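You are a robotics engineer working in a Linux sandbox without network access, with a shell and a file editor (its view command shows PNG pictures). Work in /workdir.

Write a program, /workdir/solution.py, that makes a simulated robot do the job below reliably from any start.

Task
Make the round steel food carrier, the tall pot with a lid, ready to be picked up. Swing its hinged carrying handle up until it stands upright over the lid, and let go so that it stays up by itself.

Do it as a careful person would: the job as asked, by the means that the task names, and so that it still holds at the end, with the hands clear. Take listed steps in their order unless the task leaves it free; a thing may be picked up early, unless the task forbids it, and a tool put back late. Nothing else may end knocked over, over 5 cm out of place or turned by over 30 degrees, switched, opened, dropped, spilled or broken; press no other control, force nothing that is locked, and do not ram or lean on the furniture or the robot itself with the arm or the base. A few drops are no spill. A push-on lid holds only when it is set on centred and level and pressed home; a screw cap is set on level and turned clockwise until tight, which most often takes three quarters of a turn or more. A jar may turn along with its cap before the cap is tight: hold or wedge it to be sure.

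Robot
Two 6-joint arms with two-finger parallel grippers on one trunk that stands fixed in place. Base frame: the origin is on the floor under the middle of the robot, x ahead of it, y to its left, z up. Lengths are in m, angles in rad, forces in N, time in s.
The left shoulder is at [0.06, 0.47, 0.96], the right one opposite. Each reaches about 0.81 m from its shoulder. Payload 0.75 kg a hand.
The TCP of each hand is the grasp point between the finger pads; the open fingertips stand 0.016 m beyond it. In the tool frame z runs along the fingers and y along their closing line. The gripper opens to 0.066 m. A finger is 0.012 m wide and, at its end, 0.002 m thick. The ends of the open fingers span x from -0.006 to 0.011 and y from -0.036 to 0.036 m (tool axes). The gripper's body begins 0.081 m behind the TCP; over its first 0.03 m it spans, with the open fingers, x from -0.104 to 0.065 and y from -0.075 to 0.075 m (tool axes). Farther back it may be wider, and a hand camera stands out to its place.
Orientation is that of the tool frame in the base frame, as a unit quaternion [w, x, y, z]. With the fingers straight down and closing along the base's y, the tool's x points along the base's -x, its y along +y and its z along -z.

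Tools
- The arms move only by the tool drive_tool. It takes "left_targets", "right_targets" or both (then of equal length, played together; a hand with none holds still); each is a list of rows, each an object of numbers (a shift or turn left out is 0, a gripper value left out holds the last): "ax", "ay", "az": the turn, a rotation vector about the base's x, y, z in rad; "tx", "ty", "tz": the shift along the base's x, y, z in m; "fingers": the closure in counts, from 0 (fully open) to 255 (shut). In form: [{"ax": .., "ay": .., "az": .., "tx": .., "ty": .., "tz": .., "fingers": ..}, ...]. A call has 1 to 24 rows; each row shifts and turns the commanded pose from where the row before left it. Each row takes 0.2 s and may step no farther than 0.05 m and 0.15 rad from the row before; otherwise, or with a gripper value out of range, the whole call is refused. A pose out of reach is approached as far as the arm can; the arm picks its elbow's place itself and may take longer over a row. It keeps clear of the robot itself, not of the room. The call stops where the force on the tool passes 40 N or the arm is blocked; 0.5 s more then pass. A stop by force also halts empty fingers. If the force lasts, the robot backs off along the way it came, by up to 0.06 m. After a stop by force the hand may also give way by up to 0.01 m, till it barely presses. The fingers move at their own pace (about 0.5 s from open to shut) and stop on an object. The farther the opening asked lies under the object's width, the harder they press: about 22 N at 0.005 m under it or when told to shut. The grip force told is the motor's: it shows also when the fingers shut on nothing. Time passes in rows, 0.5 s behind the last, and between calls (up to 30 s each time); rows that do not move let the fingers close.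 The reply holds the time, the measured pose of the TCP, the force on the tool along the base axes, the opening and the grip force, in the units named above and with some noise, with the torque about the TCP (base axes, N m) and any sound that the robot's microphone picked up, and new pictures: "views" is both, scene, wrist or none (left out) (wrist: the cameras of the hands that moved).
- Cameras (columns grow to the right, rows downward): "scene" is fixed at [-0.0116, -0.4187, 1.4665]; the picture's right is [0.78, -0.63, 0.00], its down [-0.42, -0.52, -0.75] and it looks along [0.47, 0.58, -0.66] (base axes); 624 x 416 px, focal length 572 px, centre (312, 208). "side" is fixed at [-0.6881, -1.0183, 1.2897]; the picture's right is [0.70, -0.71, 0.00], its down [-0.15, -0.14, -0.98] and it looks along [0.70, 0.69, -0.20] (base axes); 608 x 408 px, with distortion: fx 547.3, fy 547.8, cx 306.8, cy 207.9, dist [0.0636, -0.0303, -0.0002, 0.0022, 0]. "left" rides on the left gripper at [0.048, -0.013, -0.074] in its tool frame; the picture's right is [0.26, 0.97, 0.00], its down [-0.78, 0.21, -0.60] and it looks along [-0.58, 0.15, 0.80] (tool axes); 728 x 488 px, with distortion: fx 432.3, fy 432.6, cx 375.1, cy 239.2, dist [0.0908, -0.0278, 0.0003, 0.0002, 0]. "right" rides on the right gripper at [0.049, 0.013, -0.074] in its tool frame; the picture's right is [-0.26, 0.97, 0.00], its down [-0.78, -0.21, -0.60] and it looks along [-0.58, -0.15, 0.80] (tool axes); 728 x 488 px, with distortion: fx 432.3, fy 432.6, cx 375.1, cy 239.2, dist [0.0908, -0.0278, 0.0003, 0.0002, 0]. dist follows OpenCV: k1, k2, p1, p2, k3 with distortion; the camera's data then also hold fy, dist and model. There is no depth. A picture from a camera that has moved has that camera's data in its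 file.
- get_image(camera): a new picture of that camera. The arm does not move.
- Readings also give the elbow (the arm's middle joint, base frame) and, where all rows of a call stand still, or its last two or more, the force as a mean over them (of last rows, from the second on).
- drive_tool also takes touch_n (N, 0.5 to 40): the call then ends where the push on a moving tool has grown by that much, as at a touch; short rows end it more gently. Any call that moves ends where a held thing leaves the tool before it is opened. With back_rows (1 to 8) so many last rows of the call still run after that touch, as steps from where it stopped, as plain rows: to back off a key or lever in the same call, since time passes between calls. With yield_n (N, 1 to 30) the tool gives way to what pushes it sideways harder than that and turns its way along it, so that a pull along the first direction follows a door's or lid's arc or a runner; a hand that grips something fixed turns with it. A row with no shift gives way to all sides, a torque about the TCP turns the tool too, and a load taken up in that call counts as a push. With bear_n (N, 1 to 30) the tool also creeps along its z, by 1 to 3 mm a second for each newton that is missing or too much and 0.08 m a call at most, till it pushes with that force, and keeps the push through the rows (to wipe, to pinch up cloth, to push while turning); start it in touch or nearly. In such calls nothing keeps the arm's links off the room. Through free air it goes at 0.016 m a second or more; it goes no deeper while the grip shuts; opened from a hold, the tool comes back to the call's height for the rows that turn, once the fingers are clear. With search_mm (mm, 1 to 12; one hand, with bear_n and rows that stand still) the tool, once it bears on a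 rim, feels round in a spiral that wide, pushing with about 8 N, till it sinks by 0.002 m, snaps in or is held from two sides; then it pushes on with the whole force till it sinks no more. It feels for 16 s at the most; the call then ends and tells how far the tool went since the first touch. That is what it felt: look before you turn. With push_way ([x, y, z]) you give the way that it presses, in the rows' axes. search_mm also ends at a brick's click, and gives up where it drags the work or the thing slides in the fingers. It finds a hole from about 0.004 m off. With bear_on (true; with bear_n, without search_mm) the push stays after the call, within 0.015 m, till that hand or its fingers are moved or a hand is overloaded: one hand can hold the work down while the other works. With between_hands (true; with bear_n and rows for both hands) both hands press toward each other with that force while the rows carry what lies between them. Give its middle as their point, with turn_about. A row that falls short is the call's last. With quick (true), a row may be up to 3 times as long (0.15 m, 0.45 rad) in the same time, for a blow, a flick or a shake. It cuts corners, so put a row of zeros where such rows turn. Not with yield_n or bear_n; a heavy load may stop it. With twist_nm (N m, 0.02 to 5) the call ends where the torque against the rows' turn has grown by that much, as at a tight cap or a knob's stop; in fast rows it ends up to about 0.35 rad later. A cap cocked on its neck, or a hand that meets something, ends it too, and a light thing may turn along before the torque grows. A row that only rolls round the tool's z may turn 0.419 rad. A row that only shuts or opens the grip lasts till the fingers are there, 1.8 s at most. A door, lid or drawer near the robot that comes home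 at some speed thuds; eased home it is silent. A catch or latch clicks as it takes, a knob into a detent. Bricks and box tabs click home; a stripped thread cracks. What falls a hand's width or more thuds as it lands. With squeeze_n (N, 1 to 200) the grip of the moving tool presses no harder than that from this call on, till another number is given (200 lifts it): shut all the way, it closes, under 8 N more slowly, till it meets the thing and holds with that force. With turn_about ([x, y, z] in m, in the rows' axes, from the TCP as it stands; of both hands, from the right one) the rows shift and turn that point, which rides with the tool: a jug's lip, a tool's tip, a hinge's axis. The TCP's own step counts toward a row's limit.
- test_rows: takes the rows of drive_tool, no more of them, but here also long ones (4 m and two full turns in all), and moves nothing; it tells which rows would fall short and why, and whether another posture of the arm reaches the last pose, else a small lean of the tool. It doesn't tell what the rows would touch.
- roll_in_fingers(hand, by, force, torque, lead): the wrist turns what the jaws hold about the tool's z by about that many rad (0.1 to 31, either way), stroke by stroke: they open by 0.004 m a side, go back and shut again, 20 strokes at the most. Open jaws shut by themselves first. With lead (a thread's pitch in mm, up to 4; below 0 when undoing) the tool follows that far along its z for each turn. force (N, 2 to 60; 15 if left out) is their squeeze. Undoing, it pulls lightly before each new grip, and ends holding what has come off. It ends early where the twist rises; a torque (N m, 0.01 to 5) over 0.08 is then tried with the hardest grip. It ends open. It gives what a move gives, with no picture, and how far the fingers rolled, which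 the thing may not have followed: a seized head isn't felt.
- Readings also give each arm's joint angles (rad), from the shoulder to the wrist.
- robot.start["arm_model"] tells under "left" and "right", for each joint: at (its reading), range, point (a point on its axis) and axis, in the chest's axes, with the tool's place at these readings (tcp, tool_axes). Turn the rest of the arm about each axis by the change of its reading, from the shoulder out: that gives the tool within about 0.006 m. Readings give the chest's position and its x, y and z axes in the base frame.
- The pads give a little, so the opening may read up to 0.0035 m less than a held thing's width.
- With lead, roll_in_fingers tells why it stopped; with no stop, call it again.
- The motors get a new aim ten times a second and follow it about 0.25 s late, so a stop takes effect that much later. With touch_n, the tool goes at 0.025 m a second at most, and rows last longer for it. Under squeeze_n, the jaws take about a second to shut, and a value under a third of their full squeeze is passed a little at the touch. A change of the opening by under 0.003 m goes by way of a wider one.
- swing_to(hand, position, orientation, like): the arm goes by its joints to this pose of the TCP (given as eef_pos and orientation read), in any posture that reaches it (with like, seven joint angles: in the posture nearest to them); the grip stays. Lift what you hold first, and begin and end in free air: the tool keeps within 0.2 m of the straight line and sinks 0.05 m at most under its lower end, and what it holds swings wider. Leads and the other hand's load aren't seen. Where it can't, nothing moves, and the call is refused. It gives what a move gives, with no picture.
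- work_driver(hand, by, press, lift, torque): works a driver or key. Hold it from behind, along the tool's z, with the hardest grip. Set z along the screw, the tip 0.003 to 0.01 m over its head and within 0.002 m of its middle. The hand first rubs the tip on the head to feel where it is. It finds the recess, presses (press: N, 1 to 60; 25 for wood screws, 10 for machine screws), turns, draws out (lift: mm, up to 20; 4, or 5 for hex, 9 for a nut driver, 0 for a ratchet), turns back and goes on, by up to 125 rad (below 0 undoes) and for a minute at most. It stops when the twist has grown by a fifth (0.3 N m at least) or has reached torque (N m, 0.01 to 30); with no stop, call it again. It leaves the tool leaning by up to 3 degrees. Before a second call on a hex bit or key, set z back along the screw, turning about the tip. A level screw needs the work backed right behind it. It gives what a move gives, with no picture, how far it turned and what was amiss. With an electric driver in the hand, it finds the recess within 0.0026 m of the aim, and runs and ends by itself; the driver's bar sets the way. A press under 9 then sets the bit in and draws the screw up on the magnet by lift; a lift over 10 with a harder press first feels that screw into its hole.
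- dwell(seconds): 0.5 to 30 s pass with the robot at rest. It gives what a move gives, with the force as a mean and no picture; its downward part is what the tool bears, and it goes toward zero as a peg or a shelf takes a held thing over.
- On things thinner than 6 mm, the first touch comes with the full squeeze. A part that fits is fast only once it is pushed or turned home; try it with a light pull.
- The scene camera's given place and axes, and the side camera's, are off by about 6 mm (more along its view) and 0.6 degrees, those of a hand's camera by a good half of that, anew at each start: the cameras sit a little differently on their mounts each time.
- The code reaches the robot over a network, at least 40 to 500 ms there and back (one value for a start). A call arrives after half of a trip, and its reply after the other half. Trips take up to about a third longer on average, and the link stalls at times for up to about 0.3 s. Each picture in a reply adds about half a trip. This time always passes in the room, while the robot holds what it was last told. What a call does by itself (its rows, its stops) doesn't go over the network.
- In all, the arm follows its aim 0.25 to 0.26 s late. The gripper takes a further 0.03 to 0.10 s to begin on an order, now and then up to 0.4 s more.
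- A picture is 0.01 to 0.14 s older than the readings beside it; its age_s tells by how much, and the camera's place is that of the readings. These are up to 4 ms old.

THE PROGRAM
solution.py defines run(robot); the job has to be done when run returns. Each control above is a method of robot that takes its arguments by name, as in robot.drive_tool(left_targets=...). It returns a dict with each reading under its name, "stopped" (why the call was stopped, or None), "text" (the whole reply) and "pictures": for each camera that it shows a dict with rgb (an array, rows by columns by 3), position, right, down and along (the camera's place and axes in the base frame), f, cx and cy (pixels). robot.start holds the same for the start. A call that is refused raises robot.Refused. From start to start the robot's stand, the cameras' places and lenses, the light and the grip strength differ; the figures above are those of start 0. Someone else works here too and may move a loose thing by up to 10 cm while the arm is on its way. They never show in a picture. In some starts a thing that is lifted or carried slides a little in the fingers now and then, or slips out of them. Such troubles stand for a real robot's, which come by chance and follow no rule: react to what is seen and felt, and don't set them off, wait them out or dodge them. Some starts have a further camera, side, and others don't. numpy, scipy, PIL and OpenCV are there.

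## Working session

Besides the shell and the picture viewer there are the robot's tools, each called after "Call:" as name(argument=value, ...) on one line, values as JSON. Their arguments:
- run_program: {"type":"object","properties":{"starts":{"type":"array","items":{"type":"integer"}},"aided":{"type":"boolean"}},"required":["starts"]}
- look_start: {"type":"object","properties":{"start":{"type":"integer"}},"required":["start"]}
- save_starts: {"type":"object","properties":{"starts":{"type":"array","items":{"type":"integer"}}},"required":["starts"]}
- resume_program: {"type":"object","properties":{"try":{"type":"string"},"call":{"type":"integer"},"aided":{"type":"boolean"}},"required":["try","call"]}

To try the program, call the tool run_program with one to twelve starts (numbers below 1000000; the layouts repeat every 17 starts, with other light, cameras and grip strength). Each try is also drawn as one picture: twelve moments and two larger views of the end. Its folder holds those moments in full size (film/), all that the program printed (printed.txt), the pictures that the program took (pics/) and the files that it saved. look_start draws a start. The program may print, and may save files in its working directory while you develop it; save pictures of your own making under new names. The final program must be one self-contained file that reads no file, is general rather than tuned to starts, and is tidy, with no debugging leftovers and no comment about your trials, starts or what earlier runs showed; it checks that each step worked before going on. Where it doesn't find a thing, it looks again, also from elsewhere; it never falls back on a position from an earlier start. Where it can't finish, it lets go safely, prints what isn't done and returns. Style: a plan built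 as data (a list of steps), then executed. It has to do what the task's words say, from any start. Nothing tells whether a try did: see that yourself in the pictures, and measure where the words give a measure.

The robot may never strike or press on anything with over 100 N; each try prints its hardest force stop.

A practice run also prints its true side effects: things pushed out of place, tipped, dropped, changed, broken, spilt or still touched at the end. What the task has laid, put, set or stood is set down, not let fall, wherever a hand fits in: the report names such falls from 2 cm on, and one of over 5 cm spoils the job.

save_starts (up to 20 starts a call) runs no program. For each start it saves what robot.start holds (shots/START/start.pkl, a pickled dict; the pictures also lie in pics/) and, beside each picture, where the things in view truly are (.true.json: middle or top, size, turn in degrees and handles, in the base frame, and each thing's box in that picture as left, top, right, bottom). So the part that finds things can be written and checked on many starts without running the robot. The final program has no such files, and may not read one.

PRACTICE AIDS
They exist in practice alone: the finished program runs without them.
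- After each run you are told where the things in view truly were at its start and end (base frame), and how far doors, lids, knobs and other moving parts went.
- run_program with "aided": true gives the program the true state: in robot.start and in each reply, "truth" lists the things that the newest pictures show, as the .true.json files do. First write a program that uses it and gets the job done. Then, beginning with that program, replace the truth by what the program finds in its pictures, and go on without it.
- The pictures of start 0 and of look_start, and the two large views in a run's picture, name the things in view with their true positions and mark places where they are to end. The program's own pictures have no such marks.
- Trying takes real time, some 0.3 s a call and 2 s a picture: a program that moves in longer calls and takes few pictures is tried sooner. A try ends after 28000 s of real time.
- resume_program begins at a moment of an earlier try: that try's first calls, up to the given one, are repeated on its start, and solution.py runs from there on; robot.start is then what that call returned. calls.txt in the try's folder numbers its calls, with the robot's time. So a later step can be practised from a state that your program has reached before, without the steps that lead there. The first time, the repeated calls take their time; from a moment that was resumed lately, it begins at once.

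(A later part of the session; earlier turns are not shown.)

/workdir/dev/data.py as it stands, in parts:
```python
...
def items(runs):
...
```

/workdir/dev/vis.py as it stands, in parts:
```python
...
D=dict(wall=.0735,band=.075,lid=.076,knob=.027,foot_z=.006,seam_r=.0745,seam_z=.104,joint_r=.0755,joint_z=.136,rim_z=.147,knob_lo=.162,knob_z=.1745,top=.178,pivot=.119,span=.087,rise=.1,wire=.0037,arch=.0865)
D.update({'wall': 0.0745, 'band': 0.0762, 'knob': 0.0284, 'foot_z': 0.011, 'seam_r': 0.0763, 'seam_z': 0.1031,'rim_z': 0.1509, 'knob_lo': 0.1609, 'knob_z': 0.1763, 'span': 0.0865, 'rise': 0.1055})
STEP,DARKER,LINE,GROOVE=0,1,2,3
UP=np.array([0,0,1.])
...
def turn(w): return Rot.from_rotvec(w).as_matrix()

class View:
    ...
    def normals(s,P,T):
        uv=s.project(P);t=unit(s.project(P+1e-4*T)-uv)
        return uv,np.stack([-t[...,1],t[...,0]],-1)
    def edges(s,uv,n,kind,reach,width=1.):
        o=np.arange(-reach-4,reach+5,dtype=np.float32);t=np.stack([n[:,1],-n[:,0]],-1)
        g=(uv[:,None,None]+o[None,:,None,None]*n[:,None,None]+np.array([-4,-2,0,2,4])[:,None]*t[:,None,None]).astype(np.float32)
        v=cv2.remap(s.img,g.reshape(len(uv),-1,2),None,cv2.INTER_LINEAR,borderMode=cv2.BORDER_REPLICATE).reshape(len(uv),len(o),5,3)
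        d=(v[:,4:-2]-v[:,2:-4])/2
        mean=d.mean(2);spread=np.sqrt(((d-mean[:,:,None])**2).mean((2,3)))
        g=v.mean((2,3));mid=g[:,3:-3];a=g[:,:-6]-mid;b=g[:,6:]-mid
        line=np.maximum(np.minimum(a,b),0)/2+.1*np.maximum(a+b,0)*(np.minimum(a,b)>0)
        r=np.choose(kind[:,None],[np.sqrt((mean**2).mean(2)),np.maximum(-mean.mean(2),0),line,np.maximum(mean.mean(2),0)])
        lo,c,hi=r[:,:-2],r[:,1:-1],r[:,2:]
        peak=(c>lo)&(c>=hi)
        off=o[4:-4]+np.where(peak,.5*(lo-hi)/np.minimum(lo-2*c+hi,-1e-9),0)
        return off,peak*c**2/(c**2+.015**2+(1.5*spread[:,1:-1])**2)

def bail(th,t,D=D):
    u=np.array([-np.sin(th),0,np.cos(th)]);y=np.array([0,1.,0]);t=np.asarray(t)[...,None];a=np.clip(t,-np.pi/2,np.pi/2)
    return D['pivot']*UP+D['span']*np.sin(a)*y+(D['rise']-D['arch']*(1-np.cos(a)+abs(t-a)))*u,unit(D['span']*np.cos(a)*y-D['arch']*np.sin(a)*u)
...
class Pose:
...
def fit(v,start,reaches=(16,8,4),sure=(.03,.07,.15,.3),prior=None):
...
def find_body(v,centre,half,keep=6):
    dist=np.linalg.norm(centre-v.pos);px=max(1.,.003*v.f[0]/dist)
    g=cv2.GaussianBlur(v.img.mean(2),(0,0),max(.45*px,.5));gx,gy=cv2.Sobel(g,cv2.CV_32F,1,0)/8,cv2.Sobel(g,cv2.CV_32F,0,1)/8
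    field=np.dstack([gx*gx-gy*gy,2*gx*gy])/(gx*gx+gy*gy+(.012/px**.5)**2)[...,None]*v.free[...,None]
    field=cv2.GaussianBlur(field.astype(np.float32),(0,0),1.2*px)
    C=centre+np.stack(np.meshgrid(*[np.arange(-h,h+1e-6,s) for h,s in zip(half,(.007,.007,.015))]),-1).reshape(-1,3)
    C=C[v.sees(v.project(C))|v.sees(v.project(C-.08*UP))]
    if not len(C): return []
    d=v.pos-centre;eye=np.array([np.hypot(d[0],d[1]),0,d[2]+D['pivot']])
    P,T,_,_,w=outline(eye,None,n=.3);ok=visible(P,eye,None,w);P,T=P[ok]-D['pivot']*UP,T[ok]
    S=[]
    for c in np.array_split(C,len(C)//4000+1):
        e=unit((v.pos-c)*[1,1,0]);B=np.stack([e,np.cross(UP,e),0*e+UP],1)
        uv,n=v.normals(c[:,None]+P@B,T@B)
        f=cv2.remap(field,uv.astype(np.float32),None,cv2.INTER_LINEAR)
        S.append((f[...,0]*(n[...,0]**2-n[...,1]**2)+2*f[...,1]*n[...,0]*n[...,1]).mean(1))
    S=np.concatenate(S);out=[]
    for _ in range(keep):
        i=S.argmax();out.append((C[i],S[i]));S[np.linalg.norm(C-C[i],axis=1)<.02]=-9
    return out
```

View /workdir/view/m.jpg

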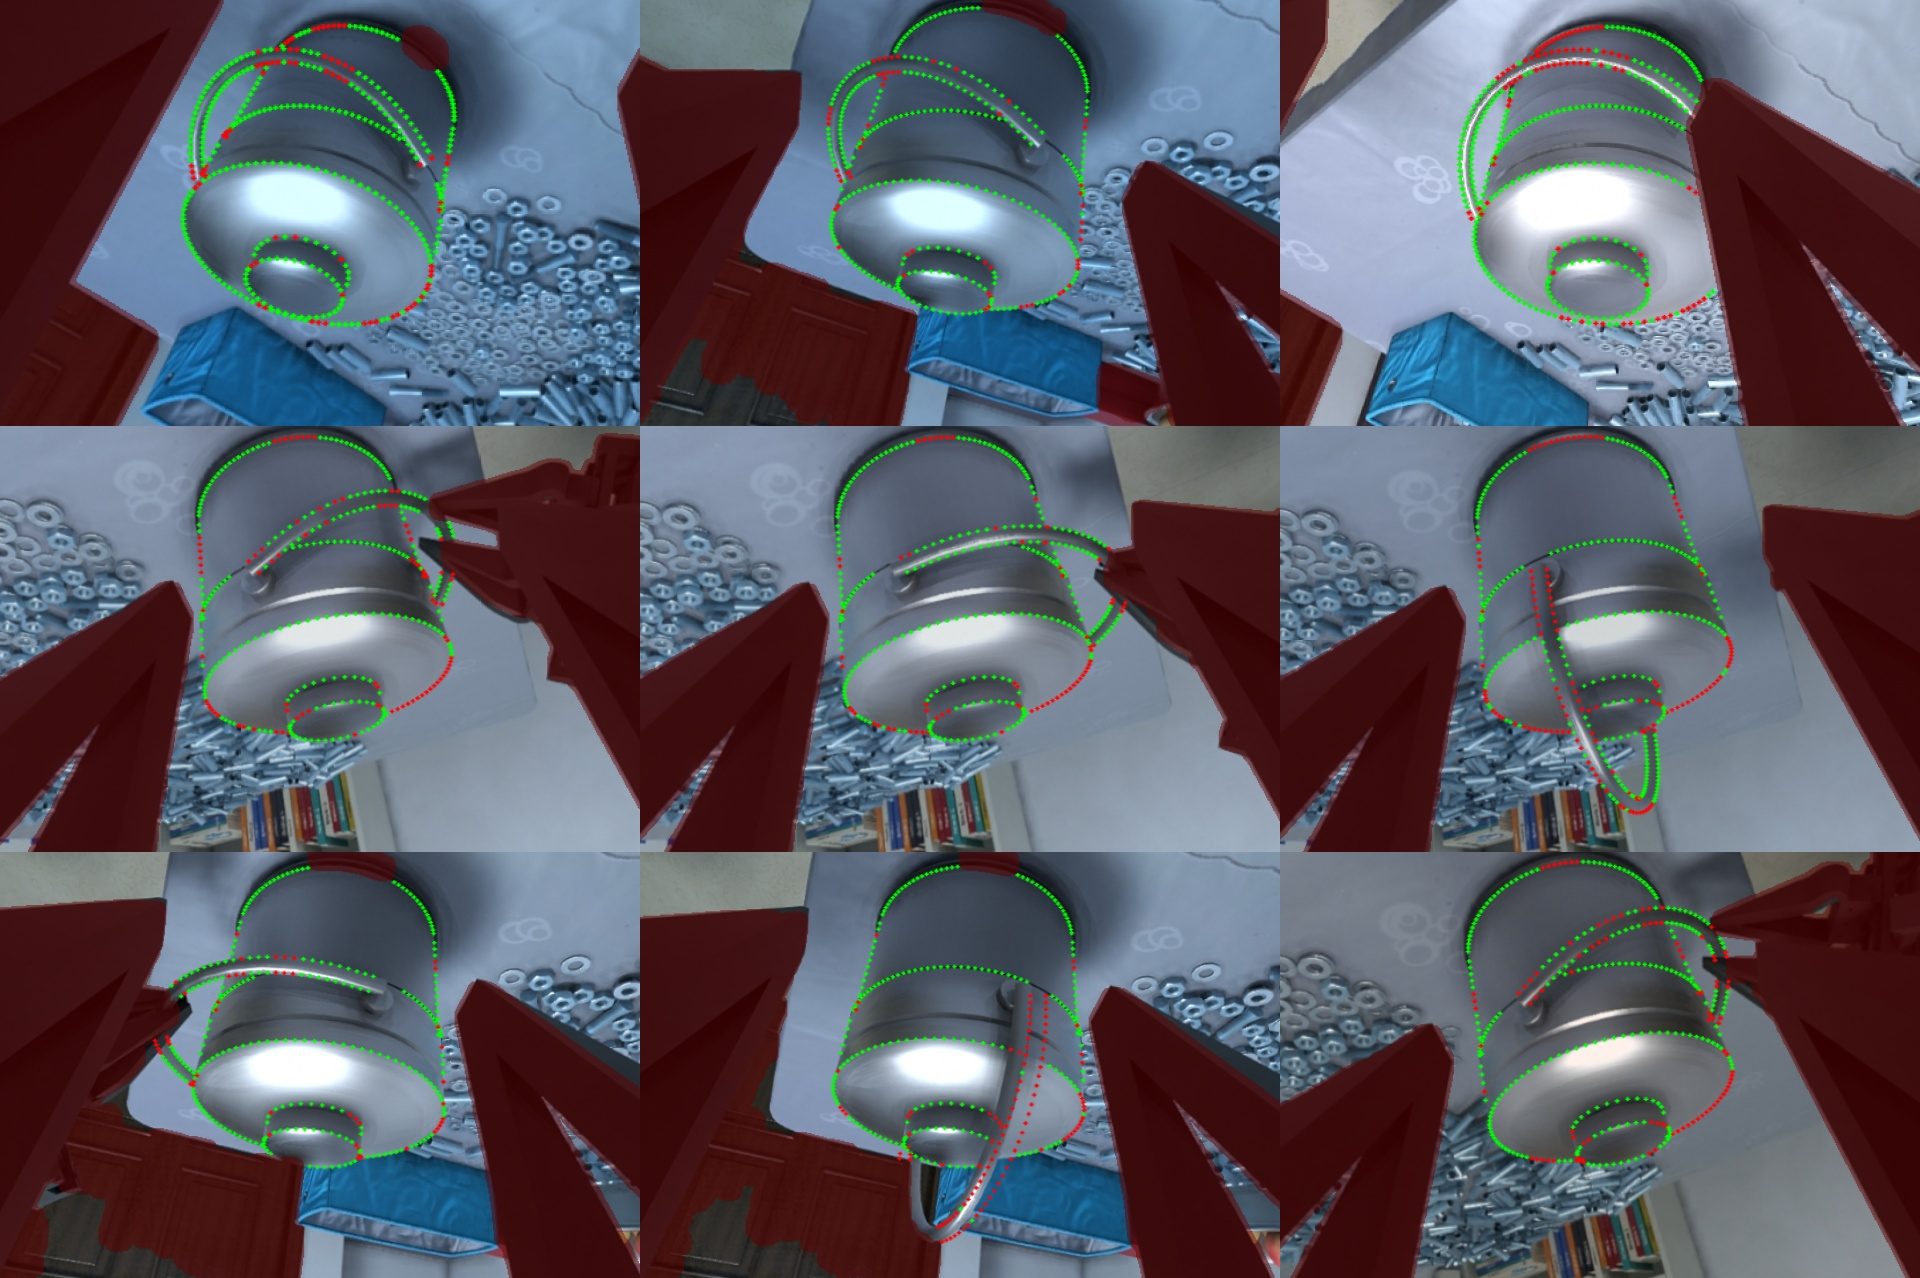

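```bash
cd /workdir/dev; python3 - <<'E'
s=open('vis.py').read()
a=s.index("D=dict(");b=s.index("STEP,DARKER")
s=s[:a]+"D=dict(wall=.0742,band=.076,lid=.0757,knob=.0283,foot_z=.012,seam_r=.076,seam_z=.1038,rim_z=.1512,knob_lo=.1613,knob_z=.1765,top=.178,pivot=.119,span=.087,rise=.1053,wire=.004,arch=.0905)\n"+s[b:]
a=s.index("    g=cv2.GaussianBlur(v.img.mean(2)");b=s.index("    C=centre+")
s=s[:a]+"    field=v.field(max(.45*px,.5),1.2*px)\n"+s[b:]
s=s.replace("""        uv,n=v.normals(c[:,None]+P@B,T@B)
        f=cv2.remap(field,uv.astype(np.float32),None,cv2.INTER_LINEAR)
        S.append((f[...,0]*(n[...,0]**2-n[...,1]**2)+2*f[...,1]*n[...,0]*n[...,1]).mean(1))""","        S.append(agreement(field,*v.normals(c[:,None]+P@B,T@B)).mean(1))")
s=s.replace("    def edges(","""    def field(s,blur,spread):
        g=cv2.GaussianBlur(s.img.mean(2),(0,0),blur);gx,gy=cv2.Sobel(g,cv2.CV_32F,1,0)/8,cv2.Sobel(g,cv2.CV_32F,0,1)/8
        f=np.dstack([gx*gx-gy*gy,2*gx*gy])/(gx*gx+gy*gy+.008**2/blur)[...,None]*s.free[...,None]
        return cv2.GaussianBlur(f.astype(np.float32),(0,0),spread)
    def edges(""")
s+='''
def agreement(field,uv,n):
    f=cv2.remap(field,uv.astype(np.float32),None,cv2.INTER_LINEAR)
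    return f[...,0]*(n[...,0]**2-n[...,1]**2)+2*f[...,1]*n[...,0]*n[...,1]
def find_bail(v,body,yaws,angles,keep=5):
    field=v.field(.6,1.);t=np.linspace(-1.7,1.7,44)
    C,T=(np.array(x) for x in zip(*[bail(a,t) for a in angles]));C=C-D['pivot']*UP;S=[]
    for yaw in yaws:
        R=body.R@turn(yaw*UP);W=C@R.T+body.p;uv,n=v.normals(W,T@R.T)
        r=(D['wire']*v.f[0]/((W-v.pos)@v.R[:,2]))[...,None]
        a,b=(agreement(field,uv+k*r*n,n) for k in (1,-1))
        S.append((np.minimum(a,b)+.25*(a+b)).mean(1))
    S=np.array(S);out=[]
    for _ in range(keep):
        i,j=np.unravel_index(S.argmax(),S.shape);out.append(Pose(body.p,body.R@turn(yaws[i]*UP),angles[j]))
        S[np.hypot(*np.meshgrid(angles-angles[j],yaws-yaws[i]))<.045]=-9
    return out
'''
open('vis.py','w').write(s)
E
cat > t2.py <<'E'
from vis import *;from data import *;from mont import mont
import time
np.set_printoptions(precision=1,suppress=True,linewidth=170)
I=items(RUNS);rad=np.radians
for run in RUNS:
    E=[];t=time.time()
    for x in [x for x in I if x['run']==run and x['tag'] in('obs','survey') and x['cam']!='scene']:
        v=View(x['pic']);c=find_body(v,x['pivot'],(.04,.04,.03),3)
        b=max([fit(v,Pose(p,np.eye(3)),(16,10,6,4)) for p,s in c],key=lambda f:f.body)
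        F=[fit(v,p,(4,3),sure=(.002,.01,.03,.03)) for p in find_bail(v,b,rad(np.arange(-30,30.1,1)),rad(np.arange(-116,117,1)))]
        f=max(F,key=lambda f:f.wire+f.body);sec=max([g.wire for g in F if abs(g.th-f.th)>.03]+[0])
        w=np.degrees(Rot.from_matrix(f.R@turn(-x['yaw']*UP)).as_rotvec())
        E.append(np.r_[np.degrees([x['th'],f.th-x['th']]),100*f.body,100*f.wire,100*sec,1000*(f.p-x['pivot']),w])
    print(run,time.time()-t);print(np.array(E).T)
E
python3 t2.py
```

```text
005_start0 9.91828465461731
[[114.  114.  114.  114.  114.  114.  114.  114.  114.  114.  114.  114.  114.  114.  114.  114.  114.  114. ]
 [ -0.3   0.4   0.1   0.2   0.3   0.3  -0.    0.2  -0.1   0.1   0.1   0.1  -0.1  -0.1  -0.1  -0.1   0.   -0.1]
 [ 71.2  62.   73.1  75.6  75.7  75.6  75.4  74.   74.5  73.8  74.1  74.   70.2  70.5  70.1  70.2  70.5  71.2]
 [ 63.4  46.8  59.2  73.   68.5  55.3  71.6  74.1  71.8  75.4  75.1  75.2  74.3  73.4  73.4  73.8  72.6  70.1]
 [  0.    0.    0.    0.    0.    5.4   0.    0.    0.    0.    0.    0.    0.    0.    0.    0.    0.    0. ]
 [-10.3  -7.6  -6.8  -7.   -7.   -6.8  -6.6  -6.7  -6.6  -6.7  -6.7  -6.8  -6.6  -6.7  -6.7  -6.7  -6.7  -6.6]
 [  5.5  -1.7   5.8   6.2   6.2   6.    5.2   5.4   5.1   5.4   5.5   5.4   5.3   5.3   5.3   5.3   5.6   5.4]
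 [ -1.6   9.4  -1.8  -1.3  -1.2  -1.3  -1.3  -1.1  -1.4  -1.3  -1.2  -1.2  -1.3  -1.3  -1.2  -1.3  -1.1  -1.3]
 [ -0.3   3.2  -0.8  -0.8  -0.8  -0.8  -0.8  -0.8  -0.7  -0.8  -0.8  -0.8  -0.8  -0.8  -0.8  -0.8  -0.9  -0.8]
 [  0.2   1.8  -0.   -0.   -0.   -0.   -0.1  -0.1  -0.    0.    0.    0.   -0.1  -0.1  -0.1  -0.1  -0.1  -0.1]
 [ -3.2   1.8  -1.1  -1.2  -0.7  -0.8  -1.4  -1.   -2.   -1.1  -1.   -1.1  -1.4  -1.3  -1.3  -1.5  -0.7  -1.4]]
005_start1 9.262583255767822
[[114.  114.  114.  114.  114.  114.   91.6  57.5  20.1  -4.6  -3.8  -2.4  -2.4  -0.8  -0.8  -0.8  -0.8]
 [ -1.1  -0.8   0.2   0.4  -0.   -0.    1.2  -0.3  -0.3  -0.3  -0.2  -0.2  -0.1  -0.2  -0.2  -0.2  -0.2]
 [ 71.7  63.8  65.1  66.   66.8  64.7  68.2  70.7  69.7  68.4  66.4  67.2  68.2  66.6  66.5  67.1  65.5]
 [ 52.   57.4  61.   64.8  59.4  45.7  65.3  36.5  33.8  33.6  43.4  37.2  39.6  44.5  37.1  35.5  42.5]
 [  0.    0.    0.    0.    0.    0.4  52.4  27.7  16.1  20.9   4.1   3.    3.4   7.1   6.1   4.   25.2]
 [ -1.9  -7.4  -3.5  -3.1  -2.9  -3.2  -3.1  -3.5  -2.6  -2.8  -2.9  -3.2  -2.8  -3.4  -3.3  -3.3  -3.3]
 [ -1.7   7.9   4.6   4.2   4.7   4.4   3.8   4.9   4.8   5.    4.4   5.    4.6   4.9   5.1   4.9   4.8]
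 [  6.1   2.4   8.9   9.2   8.8   8.7   9.1   9.    8.9   9.4   9.2   8.3   8.1   8.8   8.3   8.6   8.8]
 [ -1.8   2.5   2.9   2.9   2.8   2.8   2.9   2.9   2.7   1.7   2.    1.4   1.3   2.7   2.6   2.7   2.8]
 [ -0.1   0.9   0.9   0.9   0.8   0.9   1.1   0.9   0.9   1.4   1.6   1.4   1.3   0.9   1.    0.9   0.9]
 [ -2.4   1.4  -0.3  -1.2   0.2  -0.6  -7.5   1.1   0.2  -0.2  -0.2  -0.4  -0.3  -0.3  -0.3  -0.3  -0.3]]
005_start5 10.000855207443237
[[ 114.   114.   114.   114.   114.   114.    90.6   57.6    4.1   -5.4   -2.7   -1.7   -1.8   -1.3    0.3    0.3    0.3]
 [  -0.5   -0.9    0.2    0.2    0.2    0.2    1.3   -0.1   -0.2   -0.4   -0.3   -0.3   -0.3   -0.3    0.1   -0.1 -115.2]
 [  69.8   62.7   75.1   76.2   76.3   74.8   75.4   75.3   76.8   77.6   75.3   75.9   76.1   75.8   77.5   77.    73.5]
 [  58.    49.9   67.5   74.    69.    54.8   70.4   66.5   44.3   46.7   49.9   51.4   47.5   48.7   46.4   46.4    4.7]
 [   0.     0.     0.     0.     0.     4.8   55.5   28.9   38.    28.6    8.9   28.7    5.7    6.     4.4    4.4    3.6]
 [   1.4   -1.3   16.3   16.1   16.1   16.1   15.7   16.2   16.3   16.5   16.6   16.2   15.6   15.5   15.6   15.7   15.7]
 [  -1.6    9.5   -1.7   -2.    -1.9   -1.8   -1.4   -2.4   -5.1   -4.2   -3.1   -1.3   -2.1   -2.1   -2.1   -2.3   -1.8]
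 [   4.1    9.2   17.    17.3   17.3   17.3   17.4   17.5   19.7   18.6   18.1   16.9   17.1   17.3   16.8   16.6   16.8]
 [  -5.1    3.3   -5.9   -5.9   -5.9   -5.9   -5.8   -5.9   -5.8   -5.7   -4.9   -3.5   -4.1   -4.7   -5.8   -5.8   -6.3]
 [   2.8   -0.4    2.5    2.5    2.5    2.5    2.8    2.5    2.7    2.6    3.     3.1    2.9    2.3    2.5    2.5    1. ]
 [   2.8    0.5    5.8    5.7    5.7    5.9   12.5    3.8    5.2    5.1    4.9    5.     4.9    4.9    4.6    4.8  -22.3]]
005_start7 10.488184928894043
[[114.  114.  114.  114.  114.  114.   87.4  60.4  22.7   1.5  -3.6  -6.9  -2.6   4.1   3.    2.9   2.9 114. ]
 [  0.9  -0.2   0.4   0.4   0.3   0.3   0.7  -0.3   0.3  -0.1  -0.1  -0.1  -0.8  -0.4  -0.1  -0.1  -0.1   0.2]
 [ 68.9  63.5  67.1  66.1  66.8  66.8  66.8  70.   70.2  68.1  69.   68.4  68.   66.9  67.   67.3  67.3  66.9]
 [ 51.3  56.   62.9  60.7  60.6  45.5  59.8  42.4  47.9  35.9  33.9  36.6  35.5  35.2  34.4  33.6  48.   36.9]
 [ 48.8   0.    0.    0.    0.    0.   43.8  24.9  16.8  11.8   7.6   5.1   6.2  18.3  14.2  15.8  25.4   1.9]
 [  3.2  -9.1  -6.3  -7.2  -7.2  -7.2  -6.7  -6.7  -5.3  -7.5  -7.5  -7.1  -7.2  -7.2  -7.1  -7.1  -7.2  -7.6]
 [  5.7  10.    4.8   3.    3.    3.    4.    3.7   2.3   3.1   3.    3.2   3.2   3.2   3.4   3.4   3.5   3.1]
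 [ -5.9  -0.4  -1.6  -1.9  -2.   -2.1  -2.2  -2.1  -2.3  -3.5  -3.3  -3.6  -3.7  -3.6  -3.9  -3.9  -3.9  -3.3]
 [ -1.    0.4   0.4   0.2   0.2   0.2   0.1   0.1  -0.6  -0.1  -0.1  -0.1  -0.1  -0.1  -0.2  -0.2  -0.2   0. ]
 [  2.1  -2.   -2.5  -2.5  -2.5  -2.5  -2.4  -2.4  -2.6  -2.4  -2.3  -2.3  -2.4  -2.4  -2.4  -2.4  -2.4  -2.4]
 [  1.2   3.6   2.5   2.2   2.8   2.4  -0.6   5.2   3.4   3.6   3.5   3.5   3.5   3.6   3.6   3.6   3.6   3.1]]
005_start9 8.419259309768677
[[114.  114.  114.  114.  114.  114.   87.1  59.7  30.    2.2  -3.   -6.5   0.3   1.3   1.4   1.4]
 [  0.   -0.3   0.2   0.3   0.2   0.2   1.8  -0.2  -0.2  -0.2  -0.4  -0.2  -2.8  -0.7  -0.4  76.7]
 [ 73.2  60.   73.5  75.9  76.2  75.1  73.7  76.9  77.9  76.6  78.2  78.7  77.4  77.   76.9  73. ]
 [ 64.6  56.5  63.8  73.2  76.4  58.9  69.1  58.4  52.7  53.7  51.8  49.   53.4  52.2  53.4  10.6]
 [  0.    0.    0.    0.    0.   17.   65.7  16.5  25.4  29.9   6.1   8.3  24.5  22.9   7.2   4.3]
 [ -4.7  -5.1   3.5   4.1   4.1   4.2   3.9   4.    4.8   4.9   4.9   5.    5.    4.7   4.7   4.8]
 [ -8.8  -6.8  -3.   -0.9  -0.8  -0.8  -0.8  -0.6  -0.7  -1.1  -1.1  -1.2  -1.   -1.4  -1.4  -1.5]
 [ 14.8  -8.3  15.3  17.2  17.3  17.3  17.4  17.4  17.4  18.1  17.9  17.9  18.   18.   18.1  18. ]
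 [ -3.5   0.2  -3.9  -3.7  -3.7  -3.7  -3.7  -3.7  -3.7  -3.8  -3.8  -3.8  -3.8  -3.8  -3.8  -3.8]
 [  0.4   1.8  -0.   -0.1  -0.1  -0.1   0.4  -0.1  -0.1  -0.   -0.    0.   -0.   -0.1  -0.    0.5]
 [ -1.4  -1.4   1.    1.3   1.5   1.4  13.2  -0.7   0.4   1.2   1.4   1.2   1.4   1.5   1.2  15.1]]
005_start13 8.832462072372437
[[114.  114.  114.  114.  114.  114.   90.4  57.7  -2.8  -2.6  -2.2  -2.2  -0.2   0.6   0.6   0.6]
 [ -0.4  -0.2   0.2   0.1   0.2   0.1   0.8  -0.2  -1.5  -0.4  -0.3   0.7  -0.5  -0.1  -0.1   0. ]
 [ 70.3  62.1  75.   75.8  76.1  72.9  75.8  75.9  79.7  78.2  78.4  78.   78.   77.2  77.8  77.8]
 [ 62.5  49.1  66.1  72.2  67.9  57.7  69.1  59.3  47.5  49.4  51.   52.3  50.6  51.7  44.1  45.8]
 [  0.    0.    0.    0.    5.    4.4  56.1  28.1  17.9  14.5   7.4   1.7   1.    0.    0.6   1. ]
 [  4.7   7.9   0.1  -2.7  -2.7  -2.5  -2.9  -3.   -5.   -2.9  -2.5  -2.5  -2.   -2.9  -2.9  -3. ]
 [  0.4  -2.1   0.3   0.8   1.    1.2   1.1   1.3   2.9   0.8   1.1   0.6   1.    1.    1.1   1.1]
 [ -3.4  13.  -12.2 -11.7 -11.7 -11.6 -11.7 -11.3 -12.2 -11.6 -11.6 -11.1 -11.2 -11.6 -11.5 -11.3]
 [  1.2   1.4   1.    1.5   1.5   1.5   1.4   1.5   2.8   2.8   2.7   3.3   2.5   1.6   1.6   1.6]
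 [ -2.3  -2.8  -1.8  -1.7  -1.7  -1.7  -1.7  -1.6   0.1  -2.7  -1.8  -2.2  -1.9  -1.6  -1.6  -1.6]
 [ -4.2  -1.9  -1.1  -1.5  -1.   -1.    4.4  -3.3  -1.5  -1.6  -1.6  -1.4  -1.7  -1.8  -1.8  -1.9]]
```

```bash
cd /workdir; ls; ls runs dev; cat dev/vis.py
```

```text
dev
pics
runs
shots
solution.py
start0
view
dev:
D.pkl
ba.py
data.py
explore1.py
explore2.py
fric.py
fric2.py
kin.py
man.py
mont.py
rect.py
scan.py
showlog.py
t1.py
t2.py
vis.py

runs:
002_start2
003_start2
004_start2
005_start0
005_start1
005_start13
005_start5
005_start7
005_start9
import cv2
import numpy as np
from scipy.spatial.transform import Rotation as Rot

D=dict(wall=.0742,band=.076,lid=.0757,knob=.0283,foot_z=.012,seam_r=.076,seam_z=.1038,rim_z=.1512,knob_lo=.1613,knob_z=.1765,top=.178,pivot=.119,span=.087,rise=.1053,wire=.004,arch=.0905)
STEP,DARKER,LINE,GROOVE=0,1,2,3
UP=np.array([0,0,1.])
def unit(v): return v/np.maximum(np.linalg.norm(v,axis=-1,keepdims=True),1e-12)
def turn(w): return Rot.from_rotvec(w).as_matrix()

class View:
    def __init__(s,pic):
        s.pos=np.array(pic['position'],float)
        s.R=Rot.from_matrix(np.c_[pic['right'],pic['down'],pic['along']]).as_matrix()
        s.f=np.array([pic['f'],pic.get('fy',pic['f'])]);s.c=np.array([pic['cx'],pic['cy']])-.5
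        rgb=np.ascontiguousarray(pic['rgb'])
        if pic.get('dist') is not None:
            K=np.array([[s.f[0],0,s.c[0]],[0,s.f[1],s.c[1]],[0,0,1]])
            mx,my=cv2.initUndistortRectifyMap(K,np.array(pic['dist'],float),None,K,rgb.shape[1::-1],cv2.CV_32FC1)
            rgb=cv2.remap(rgb,mx,my,cv2.INTER_LINEAR,borderMode=cv2.BORDER_REPLICATE)
            inside=(mx>1)&(my>1)&(mx<rgb.shape[1]-2)&(my<rgb.shape[0]-2)
        else: inside=np.ones(rgb.shape[:2],bool)
        s.rgb=rgb
        gray=rgb.mean(2).astype(np.float32);level=np.percentile(gray,70)
        s.img=cv2.GaussianBlur(np.log(rgb.astype(np.float32)+.15*level),(0,0),.8)
        dark=(cv2.GaussianBlur(gray,(0,0),1.5)<.33*level).astype(np.uint8)
        s.dark=cv2.morphologyEx(dark,cv2.MORPH_OPEN,cv2.getStructuringElement(cv2.MORPH_ELLIPSE,(15,15)))
        s.free=cv2.erode((inside&(s.dark==0)).astype(np.uint8),np.ones((9,9),np.uint8),borderValue=0)>0
    def project(s,P):
        Q=(P-s.pos)@s.R;z=np.maximum(Q[...,2:],1e-3)
        return Q[...,:2]/z*s.f+s.c
    def sees(s,uv):
        h,w=s.free.shape;i=np.clip(np.round(uv),0,[w-1,h-1]).astype(int)
        return s.free[i[...,1],i[...,0]]
    def normals(s,P,T):
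        uv=s.project(P);t=unit(s.project(P+1e-4*T)-uv)
        return uv,np.stack([-t[...,1],t[...,0]],-1)
    def field(s,blur,spread):
        g=cv2.GaussianBlur(s.img.mean(2),(0,0),blur);gx,gy=cv2.Sobel(g,cv2.CV_32F,1,0)/8,cv2.Sobel(g,cv2.CV_32F,0,1)/8
        f=np.dstack([gx*gx-gy*gy,2*gx*gy])/(gx*gx+gy*gy+.008**2/blur)[...,None]*s.free[...,None]
        return cv2.GaussianBlur(f.astype(np.float32),(0,0),spread)
    def edges(s,uv,n,kind,reach,width=1.):
        o=np.arange(-reach-4,reach+5,dtype=np.float32);t=np.stack([n[:,1],-n[:,0]],-1)
        g=(uv[:,None,None]+o[None,:,None,None]*n[:,None,None]+np.array([-4,-2,0,2,4])[:,None]*t[:,None,None]).astype(np.float32)
        v=cv2.remap(s.img,g.reshape(len(uv),-1,2),None,cv2.INTER_LINEAR,borderMode=cv2.BORDER_REPLICATE).reshape(len(uv),len(o),5,3)
        d=(v[:,4:-2]-v[:,2:-4])/2
        mean=d.mean(2);spread=np.sqrt(((d-mean[:,:,None])**2).mean((2,3)))
        g=v.mean((2,3));mid=g[:,3:-3];a=g[:,:-6]-mid;b=g[:,6:]-mid
        line=np.maximum(np.minimum(a,b),0)/2+.1*np.maximum(a+b,0)*(np.minimum(a,b)>0)
        r=np.choose(kind[:,None],[np.sqrt((mean**2).mean(2)),np.maximum(-mean.mean(2),0),line,np.maximum(mean.mean(2),0)])
        lo,c,hi=r[:,:-2],r[:,1:-1],r[:,2:]
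        peak=(c>lo)&(c>=hi)
        off=o[4:-4]+np.where(peak,.5*(lo-hi)/np.minimum(lo-2*c+hi,-1e-9),0)
        return off,peak*c**2/(c**2+.015**2+(1.5*spread[:,1:-1])**2)

def bail(th,t,D=D):
    u=np.array([-np.sin(th),0,np.cos(th)]);y=np.array([0,1.,0]);t=np.asarray(t)[...,None];a=np.clip(t,-np.pi/2,np.pi/2)
    return D['pivot']*UP+D['span']*np.sin(a)*y+(D['rise']-D['arch']*(1-np.cos(a)+abs(t-a)))*u,unit(D['span']*np.cos(a)*y-D['arch']*np.sin(a)*u)
def ring(r,z,a): return np.c_[r*np.cos(a),r*np.sin(a),z+0*a],np.c_[-np.sin(a),np.cos(a),0*a]
def outline(eye,th,D=D,n=1):
    az=np.arctan2(eye[1],eye[0]);d=np.hypot(eye[0],eye[1]);parts=[]
    def near(r,k,m=.08): return az+np.linspace(-1,1,int(k*n))*(np.arccos(min(r/d,1))-m)
    for r,z,kind,k in ((D['wall'],D['foot_z'],DARKER,50),(D['seam_r'],D['seam_z'],LINE,50),(D['knob'],D['knob_lo'],STEP,14)):
        parts.append((*ring(r,z,near(r,k)),kind))
    for r,z,k in ((D['lid'],D['rim_z'],100),(D['knob'],D['knob_z'],36)):
        parts.append((*ring(r,z,az+np.arange(int(k*n))*2*np.pi/int(k*n)),STEP))
    for r,z0,z1,k in ((D['wall'],.015,.098,14),(D['band'],.108,.133,5),(D['knob'],D['knob_lo']+.003,D['knob_z']-.002,2)):
        for sg in (1,-1):
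            z=np.linspace(z0,z1,max(1,int(k*n)));P,_=ring(r,z,az+sg*np.arccos(min(r/d,1))+0*z);parts.append((P,0*P+UP,STEP))
    body=len(parts)
    if th is not None:
        C,T=bail(th,np.linspace(-1.7,1.7,int(70*n)),D);side=unit(np.cross(T,C-eye))
        parts+=[(C+sg*D['wire']*side,T,STEP) for sg in (1,-1)]
    P,T=(np.vstack([p[i] for p in parts]) for i in (0,1))
    kind=np.concatenate([np.full(len(p[0]),p[2]) for p in parts]);grp=np.concatenate([np.full(len(p[0]),i) for i,p in enumerate(parts)])
    return P,T,kind,grp,grp>=body
def visible(P,eye,th,wire,D=D):
    ray=unit(eye-P);S=P[:,None]+np.linspace(.002,.2,45)[:,None]*ray[:,None]
    R=np.interp(S[...,2],[0,D['rim_z'],D['rim_z']+.006,D['knob_lo'],D['knob_z'],D['top']],[D['wall']-.001,D['wall']-.001,.056,D['knob']-.001,D['knob']-.001,0],right=0)
    ok=~(np.hypot(S[...,0],S[...,1])<R).any(1)
    if th is not None:
        C,_=bail(th,np.linspace(-1.8,1.8,80),D);v=C[None]-P[:,None];al=(v*ray[:,None]).sum(2)
        ok&=~((al>np.where(wire,.03,0)[:,None])&((v**2).sum(2)-al**2<(1.5*D['wire'])**2)).any(1)
    return ok

class Pose:
    def __init__(s,p,R,th=None): s.p,s.R,s.th=np.array(p,float),R,th;s.body=s.wire=0
    def moved(s,x): return Pose(s.p+x[:3],turn(x[3:6])@s.R,None if s.th is None else s.th+x[6])
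    def world(s,P): return (P-D['pivot']*UP)@s.R.T+s.p
    def local(s,P): return (P-s.p)@s.R+D['pivot']*UP

def measure(v,pose,reach,D=D):
    eye=pose.local(v.pos);P,T,kind,grp,wire=outline(eye,pose.th,D)
    W=pose.world(P);uv,n=v.normals(W,T@pose.R.T)
    ok=v.sees(uv)&visible(P,eye,pose.th,wire,D)
    ok[wire]=np.tile(ok[wire].reshape(2,-1).all(0),2)
    W,uv,n,kind,wire=W[ok],uv[ok],n[ok],kind[ok],wire[ok]
    if len(W)<20: return None
    Q=(W-v.pos)@v.R;nf=n*v.f
    g=(np.c_[nf,-(nf*Q[:,:2]).sum(1)/Q[:,2]]/Q[:,2:])@v.R.T
    spin=np.cross(W-pose.p,g)
    J=np.c_[g,spin-np.outer(~wire*(spin@pose.R[:,2]),pose.R[:,2]),-(spin@pose.R[:,1])*wire]
    off,st=v.edges(uv,n,kind,reach)
    if wire.any():
        own=st[wire];near=cv2.dilate(np.roll(own,len(own)//2,0),np.ones((1,3),np.uint8))
        st[wire]=own*(.2+.8*near)
    return J,wire,off,st,ok,uv,n
def fit(v,start,reaches=(16,8,4),sure=(.03,.07,.15,.3),prior=None):
    pose=start;prior=prior or start
    L=np.zeros((7,7));L[:3,:3]=np.eye(3)/sure[0]**2;z=np.outer(start.R[:,2],start.R[:,2])
    L[3:6,3:6]=(np.eye(3)-z)/sure[1]**2+z/sure[2]**2;L[6,6]=1/sure[3]**2
    for reach in reaches:
        m=measure(v,pose,reach)
        if m is None: return Pose(start.p,start.R,start.th)
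        J,wire,off,st=m[:4]
        x0=np.r_[prior.p-pose.p,Rot.from_matrix(prior.R@pose.R.T).as_rotvec(),0 if pose.th is None else prior.th-pose.th]
        x=np.zeros(7)
        for sg in np.geomspace(reach/2,max(reach/6,.9),8):
            w=st*np.exp(-.5*((off-(J@x)[:,None])/sg)**2);w/=w.sum(1,keepdims=True)+.15
            a=w.sum(1)/(3*sg)**2;b=(w*off).sum(1)/(3*sg)**2
            H=J.T@(a[:,None]*J)+L;x=np.linalg.solve(H,J.T@b+L@x0)
        pose=pose.moved(x)
    hit=(st*np.exp(-.5*((off-(J@x)[:,None])/1.2)**2)).max(1)
    pose.body=hit[~wire].sum()/max((~wire).sum(),60);pose.wire=hit[wire].sum()/max(wire.sum(),40);pose.n=len(hit);pose.cov=np.linalg.inv(H)
    return pose
def draw(v,pose):
    im=v.rgb[:,:,::-1].copy();im[~v.free]=im[~v.free]//2+np.array([0,0,50],np.uint8)
    m=measure(v,pose,3)
    if m:
        J,wire,off,st,ok,uv,n=m;hit=(st*np.exp(-.5*(off/1.2)**2)).max(1)
        for p,h in zip(uv,hit): cv2.circle(im,tuple((p*16).astype(int)),20,(0,255,0) if h>.4 else (0,0,255),-1,cv2.LINE_AA,4)
    return im

def find_body(v,centre,half,keep=6):
    dist=np.linalg.norm(centre-v.pos);px=max(1.,.003*v.f[0]/dist)
    field=v.field(max(.45*px,.5),1.2*px)
    C=centre+np.stack(np.meshgrid(*[np.arange(-h,h+1e-6,s) for h,s in zip(half,(.007,.007,.015))]),-1).reshape(-1,3)
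    C=C[v.sees(v.project(C))|v.sees(v.project(C-.08*UP))]
    if not len(C): return []
    d=v.pos-centre;eye=np.array([np.hypot(d[0],d[1]),0,d[2]+D['pivot']])
    P,T,_,_,w=outline(eye,None,n=.3);ok=visible(P,eye,None,w);P,T=P[ok]-D['pivot']*UP,T[ok]
    S=[]
    for c in np.array_split(C,len(C)//4000+1):
        e=unit((v.pos-c)*[1,1,0]);B=np.stack([e,np.cross(UP,e),0*e+UP],1)
        S.append(agreement(field,*v.normals(c[:,None]+P@B,T@B)).mean(1))
    S=np.concatenate(S);out=[]
    for _ in range(keep):
        i=S.argmax();out.append((C[i],S[i]));S[np.linalg.norm(C-C[i],axis=1)<.02]=-9
    return out

def agreement(field,uv,n):
    f=cv2.remap(field,uv.astype(np.float32),None,cv2.INTER_LINEAR)
    return f[...,0]*(n[...,0]**2-n[...,1]**2)+2*f[...,1]*n[...,0]*n[...,1]
def find_bail(v,body,yaws,angles,keep=5):
    field=v.field(.6,1.);t=np.linspace(-1.7,1.7,44)
    C,T=(np.array(x) for x in zip(*[bail(a,t) for a in angles]));C=C-D['pivot']*UP;S=[]
    for yaw in yaws:
        R=body.R@turn(yaw*UP);W=C@R.T+body.p;uv,n=v.normals(W,T@R.T)
        r=(D['wire']*v.f[0]/((W-v.pos)@v.R[:,2]))[...,None]
        a,b=(agreement(field,uv+k*r*n,n) for k in (1,-1))
        S.append((np.minimum(a,b)+.25*(a+b)).mean(1))
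    S=np.array(S);out=[]
    for _ in range(keep):
        i,j=np.unravel_index(S.argmax(),S.shape);out.append(Pose(body.p,body.R@turn(yaws[i]*UP),angles[j]))
        S[np.hypot(*np.meshgrid(angles-angles[j],yaws-yaws[i]))<.045]=-9
    return out
```

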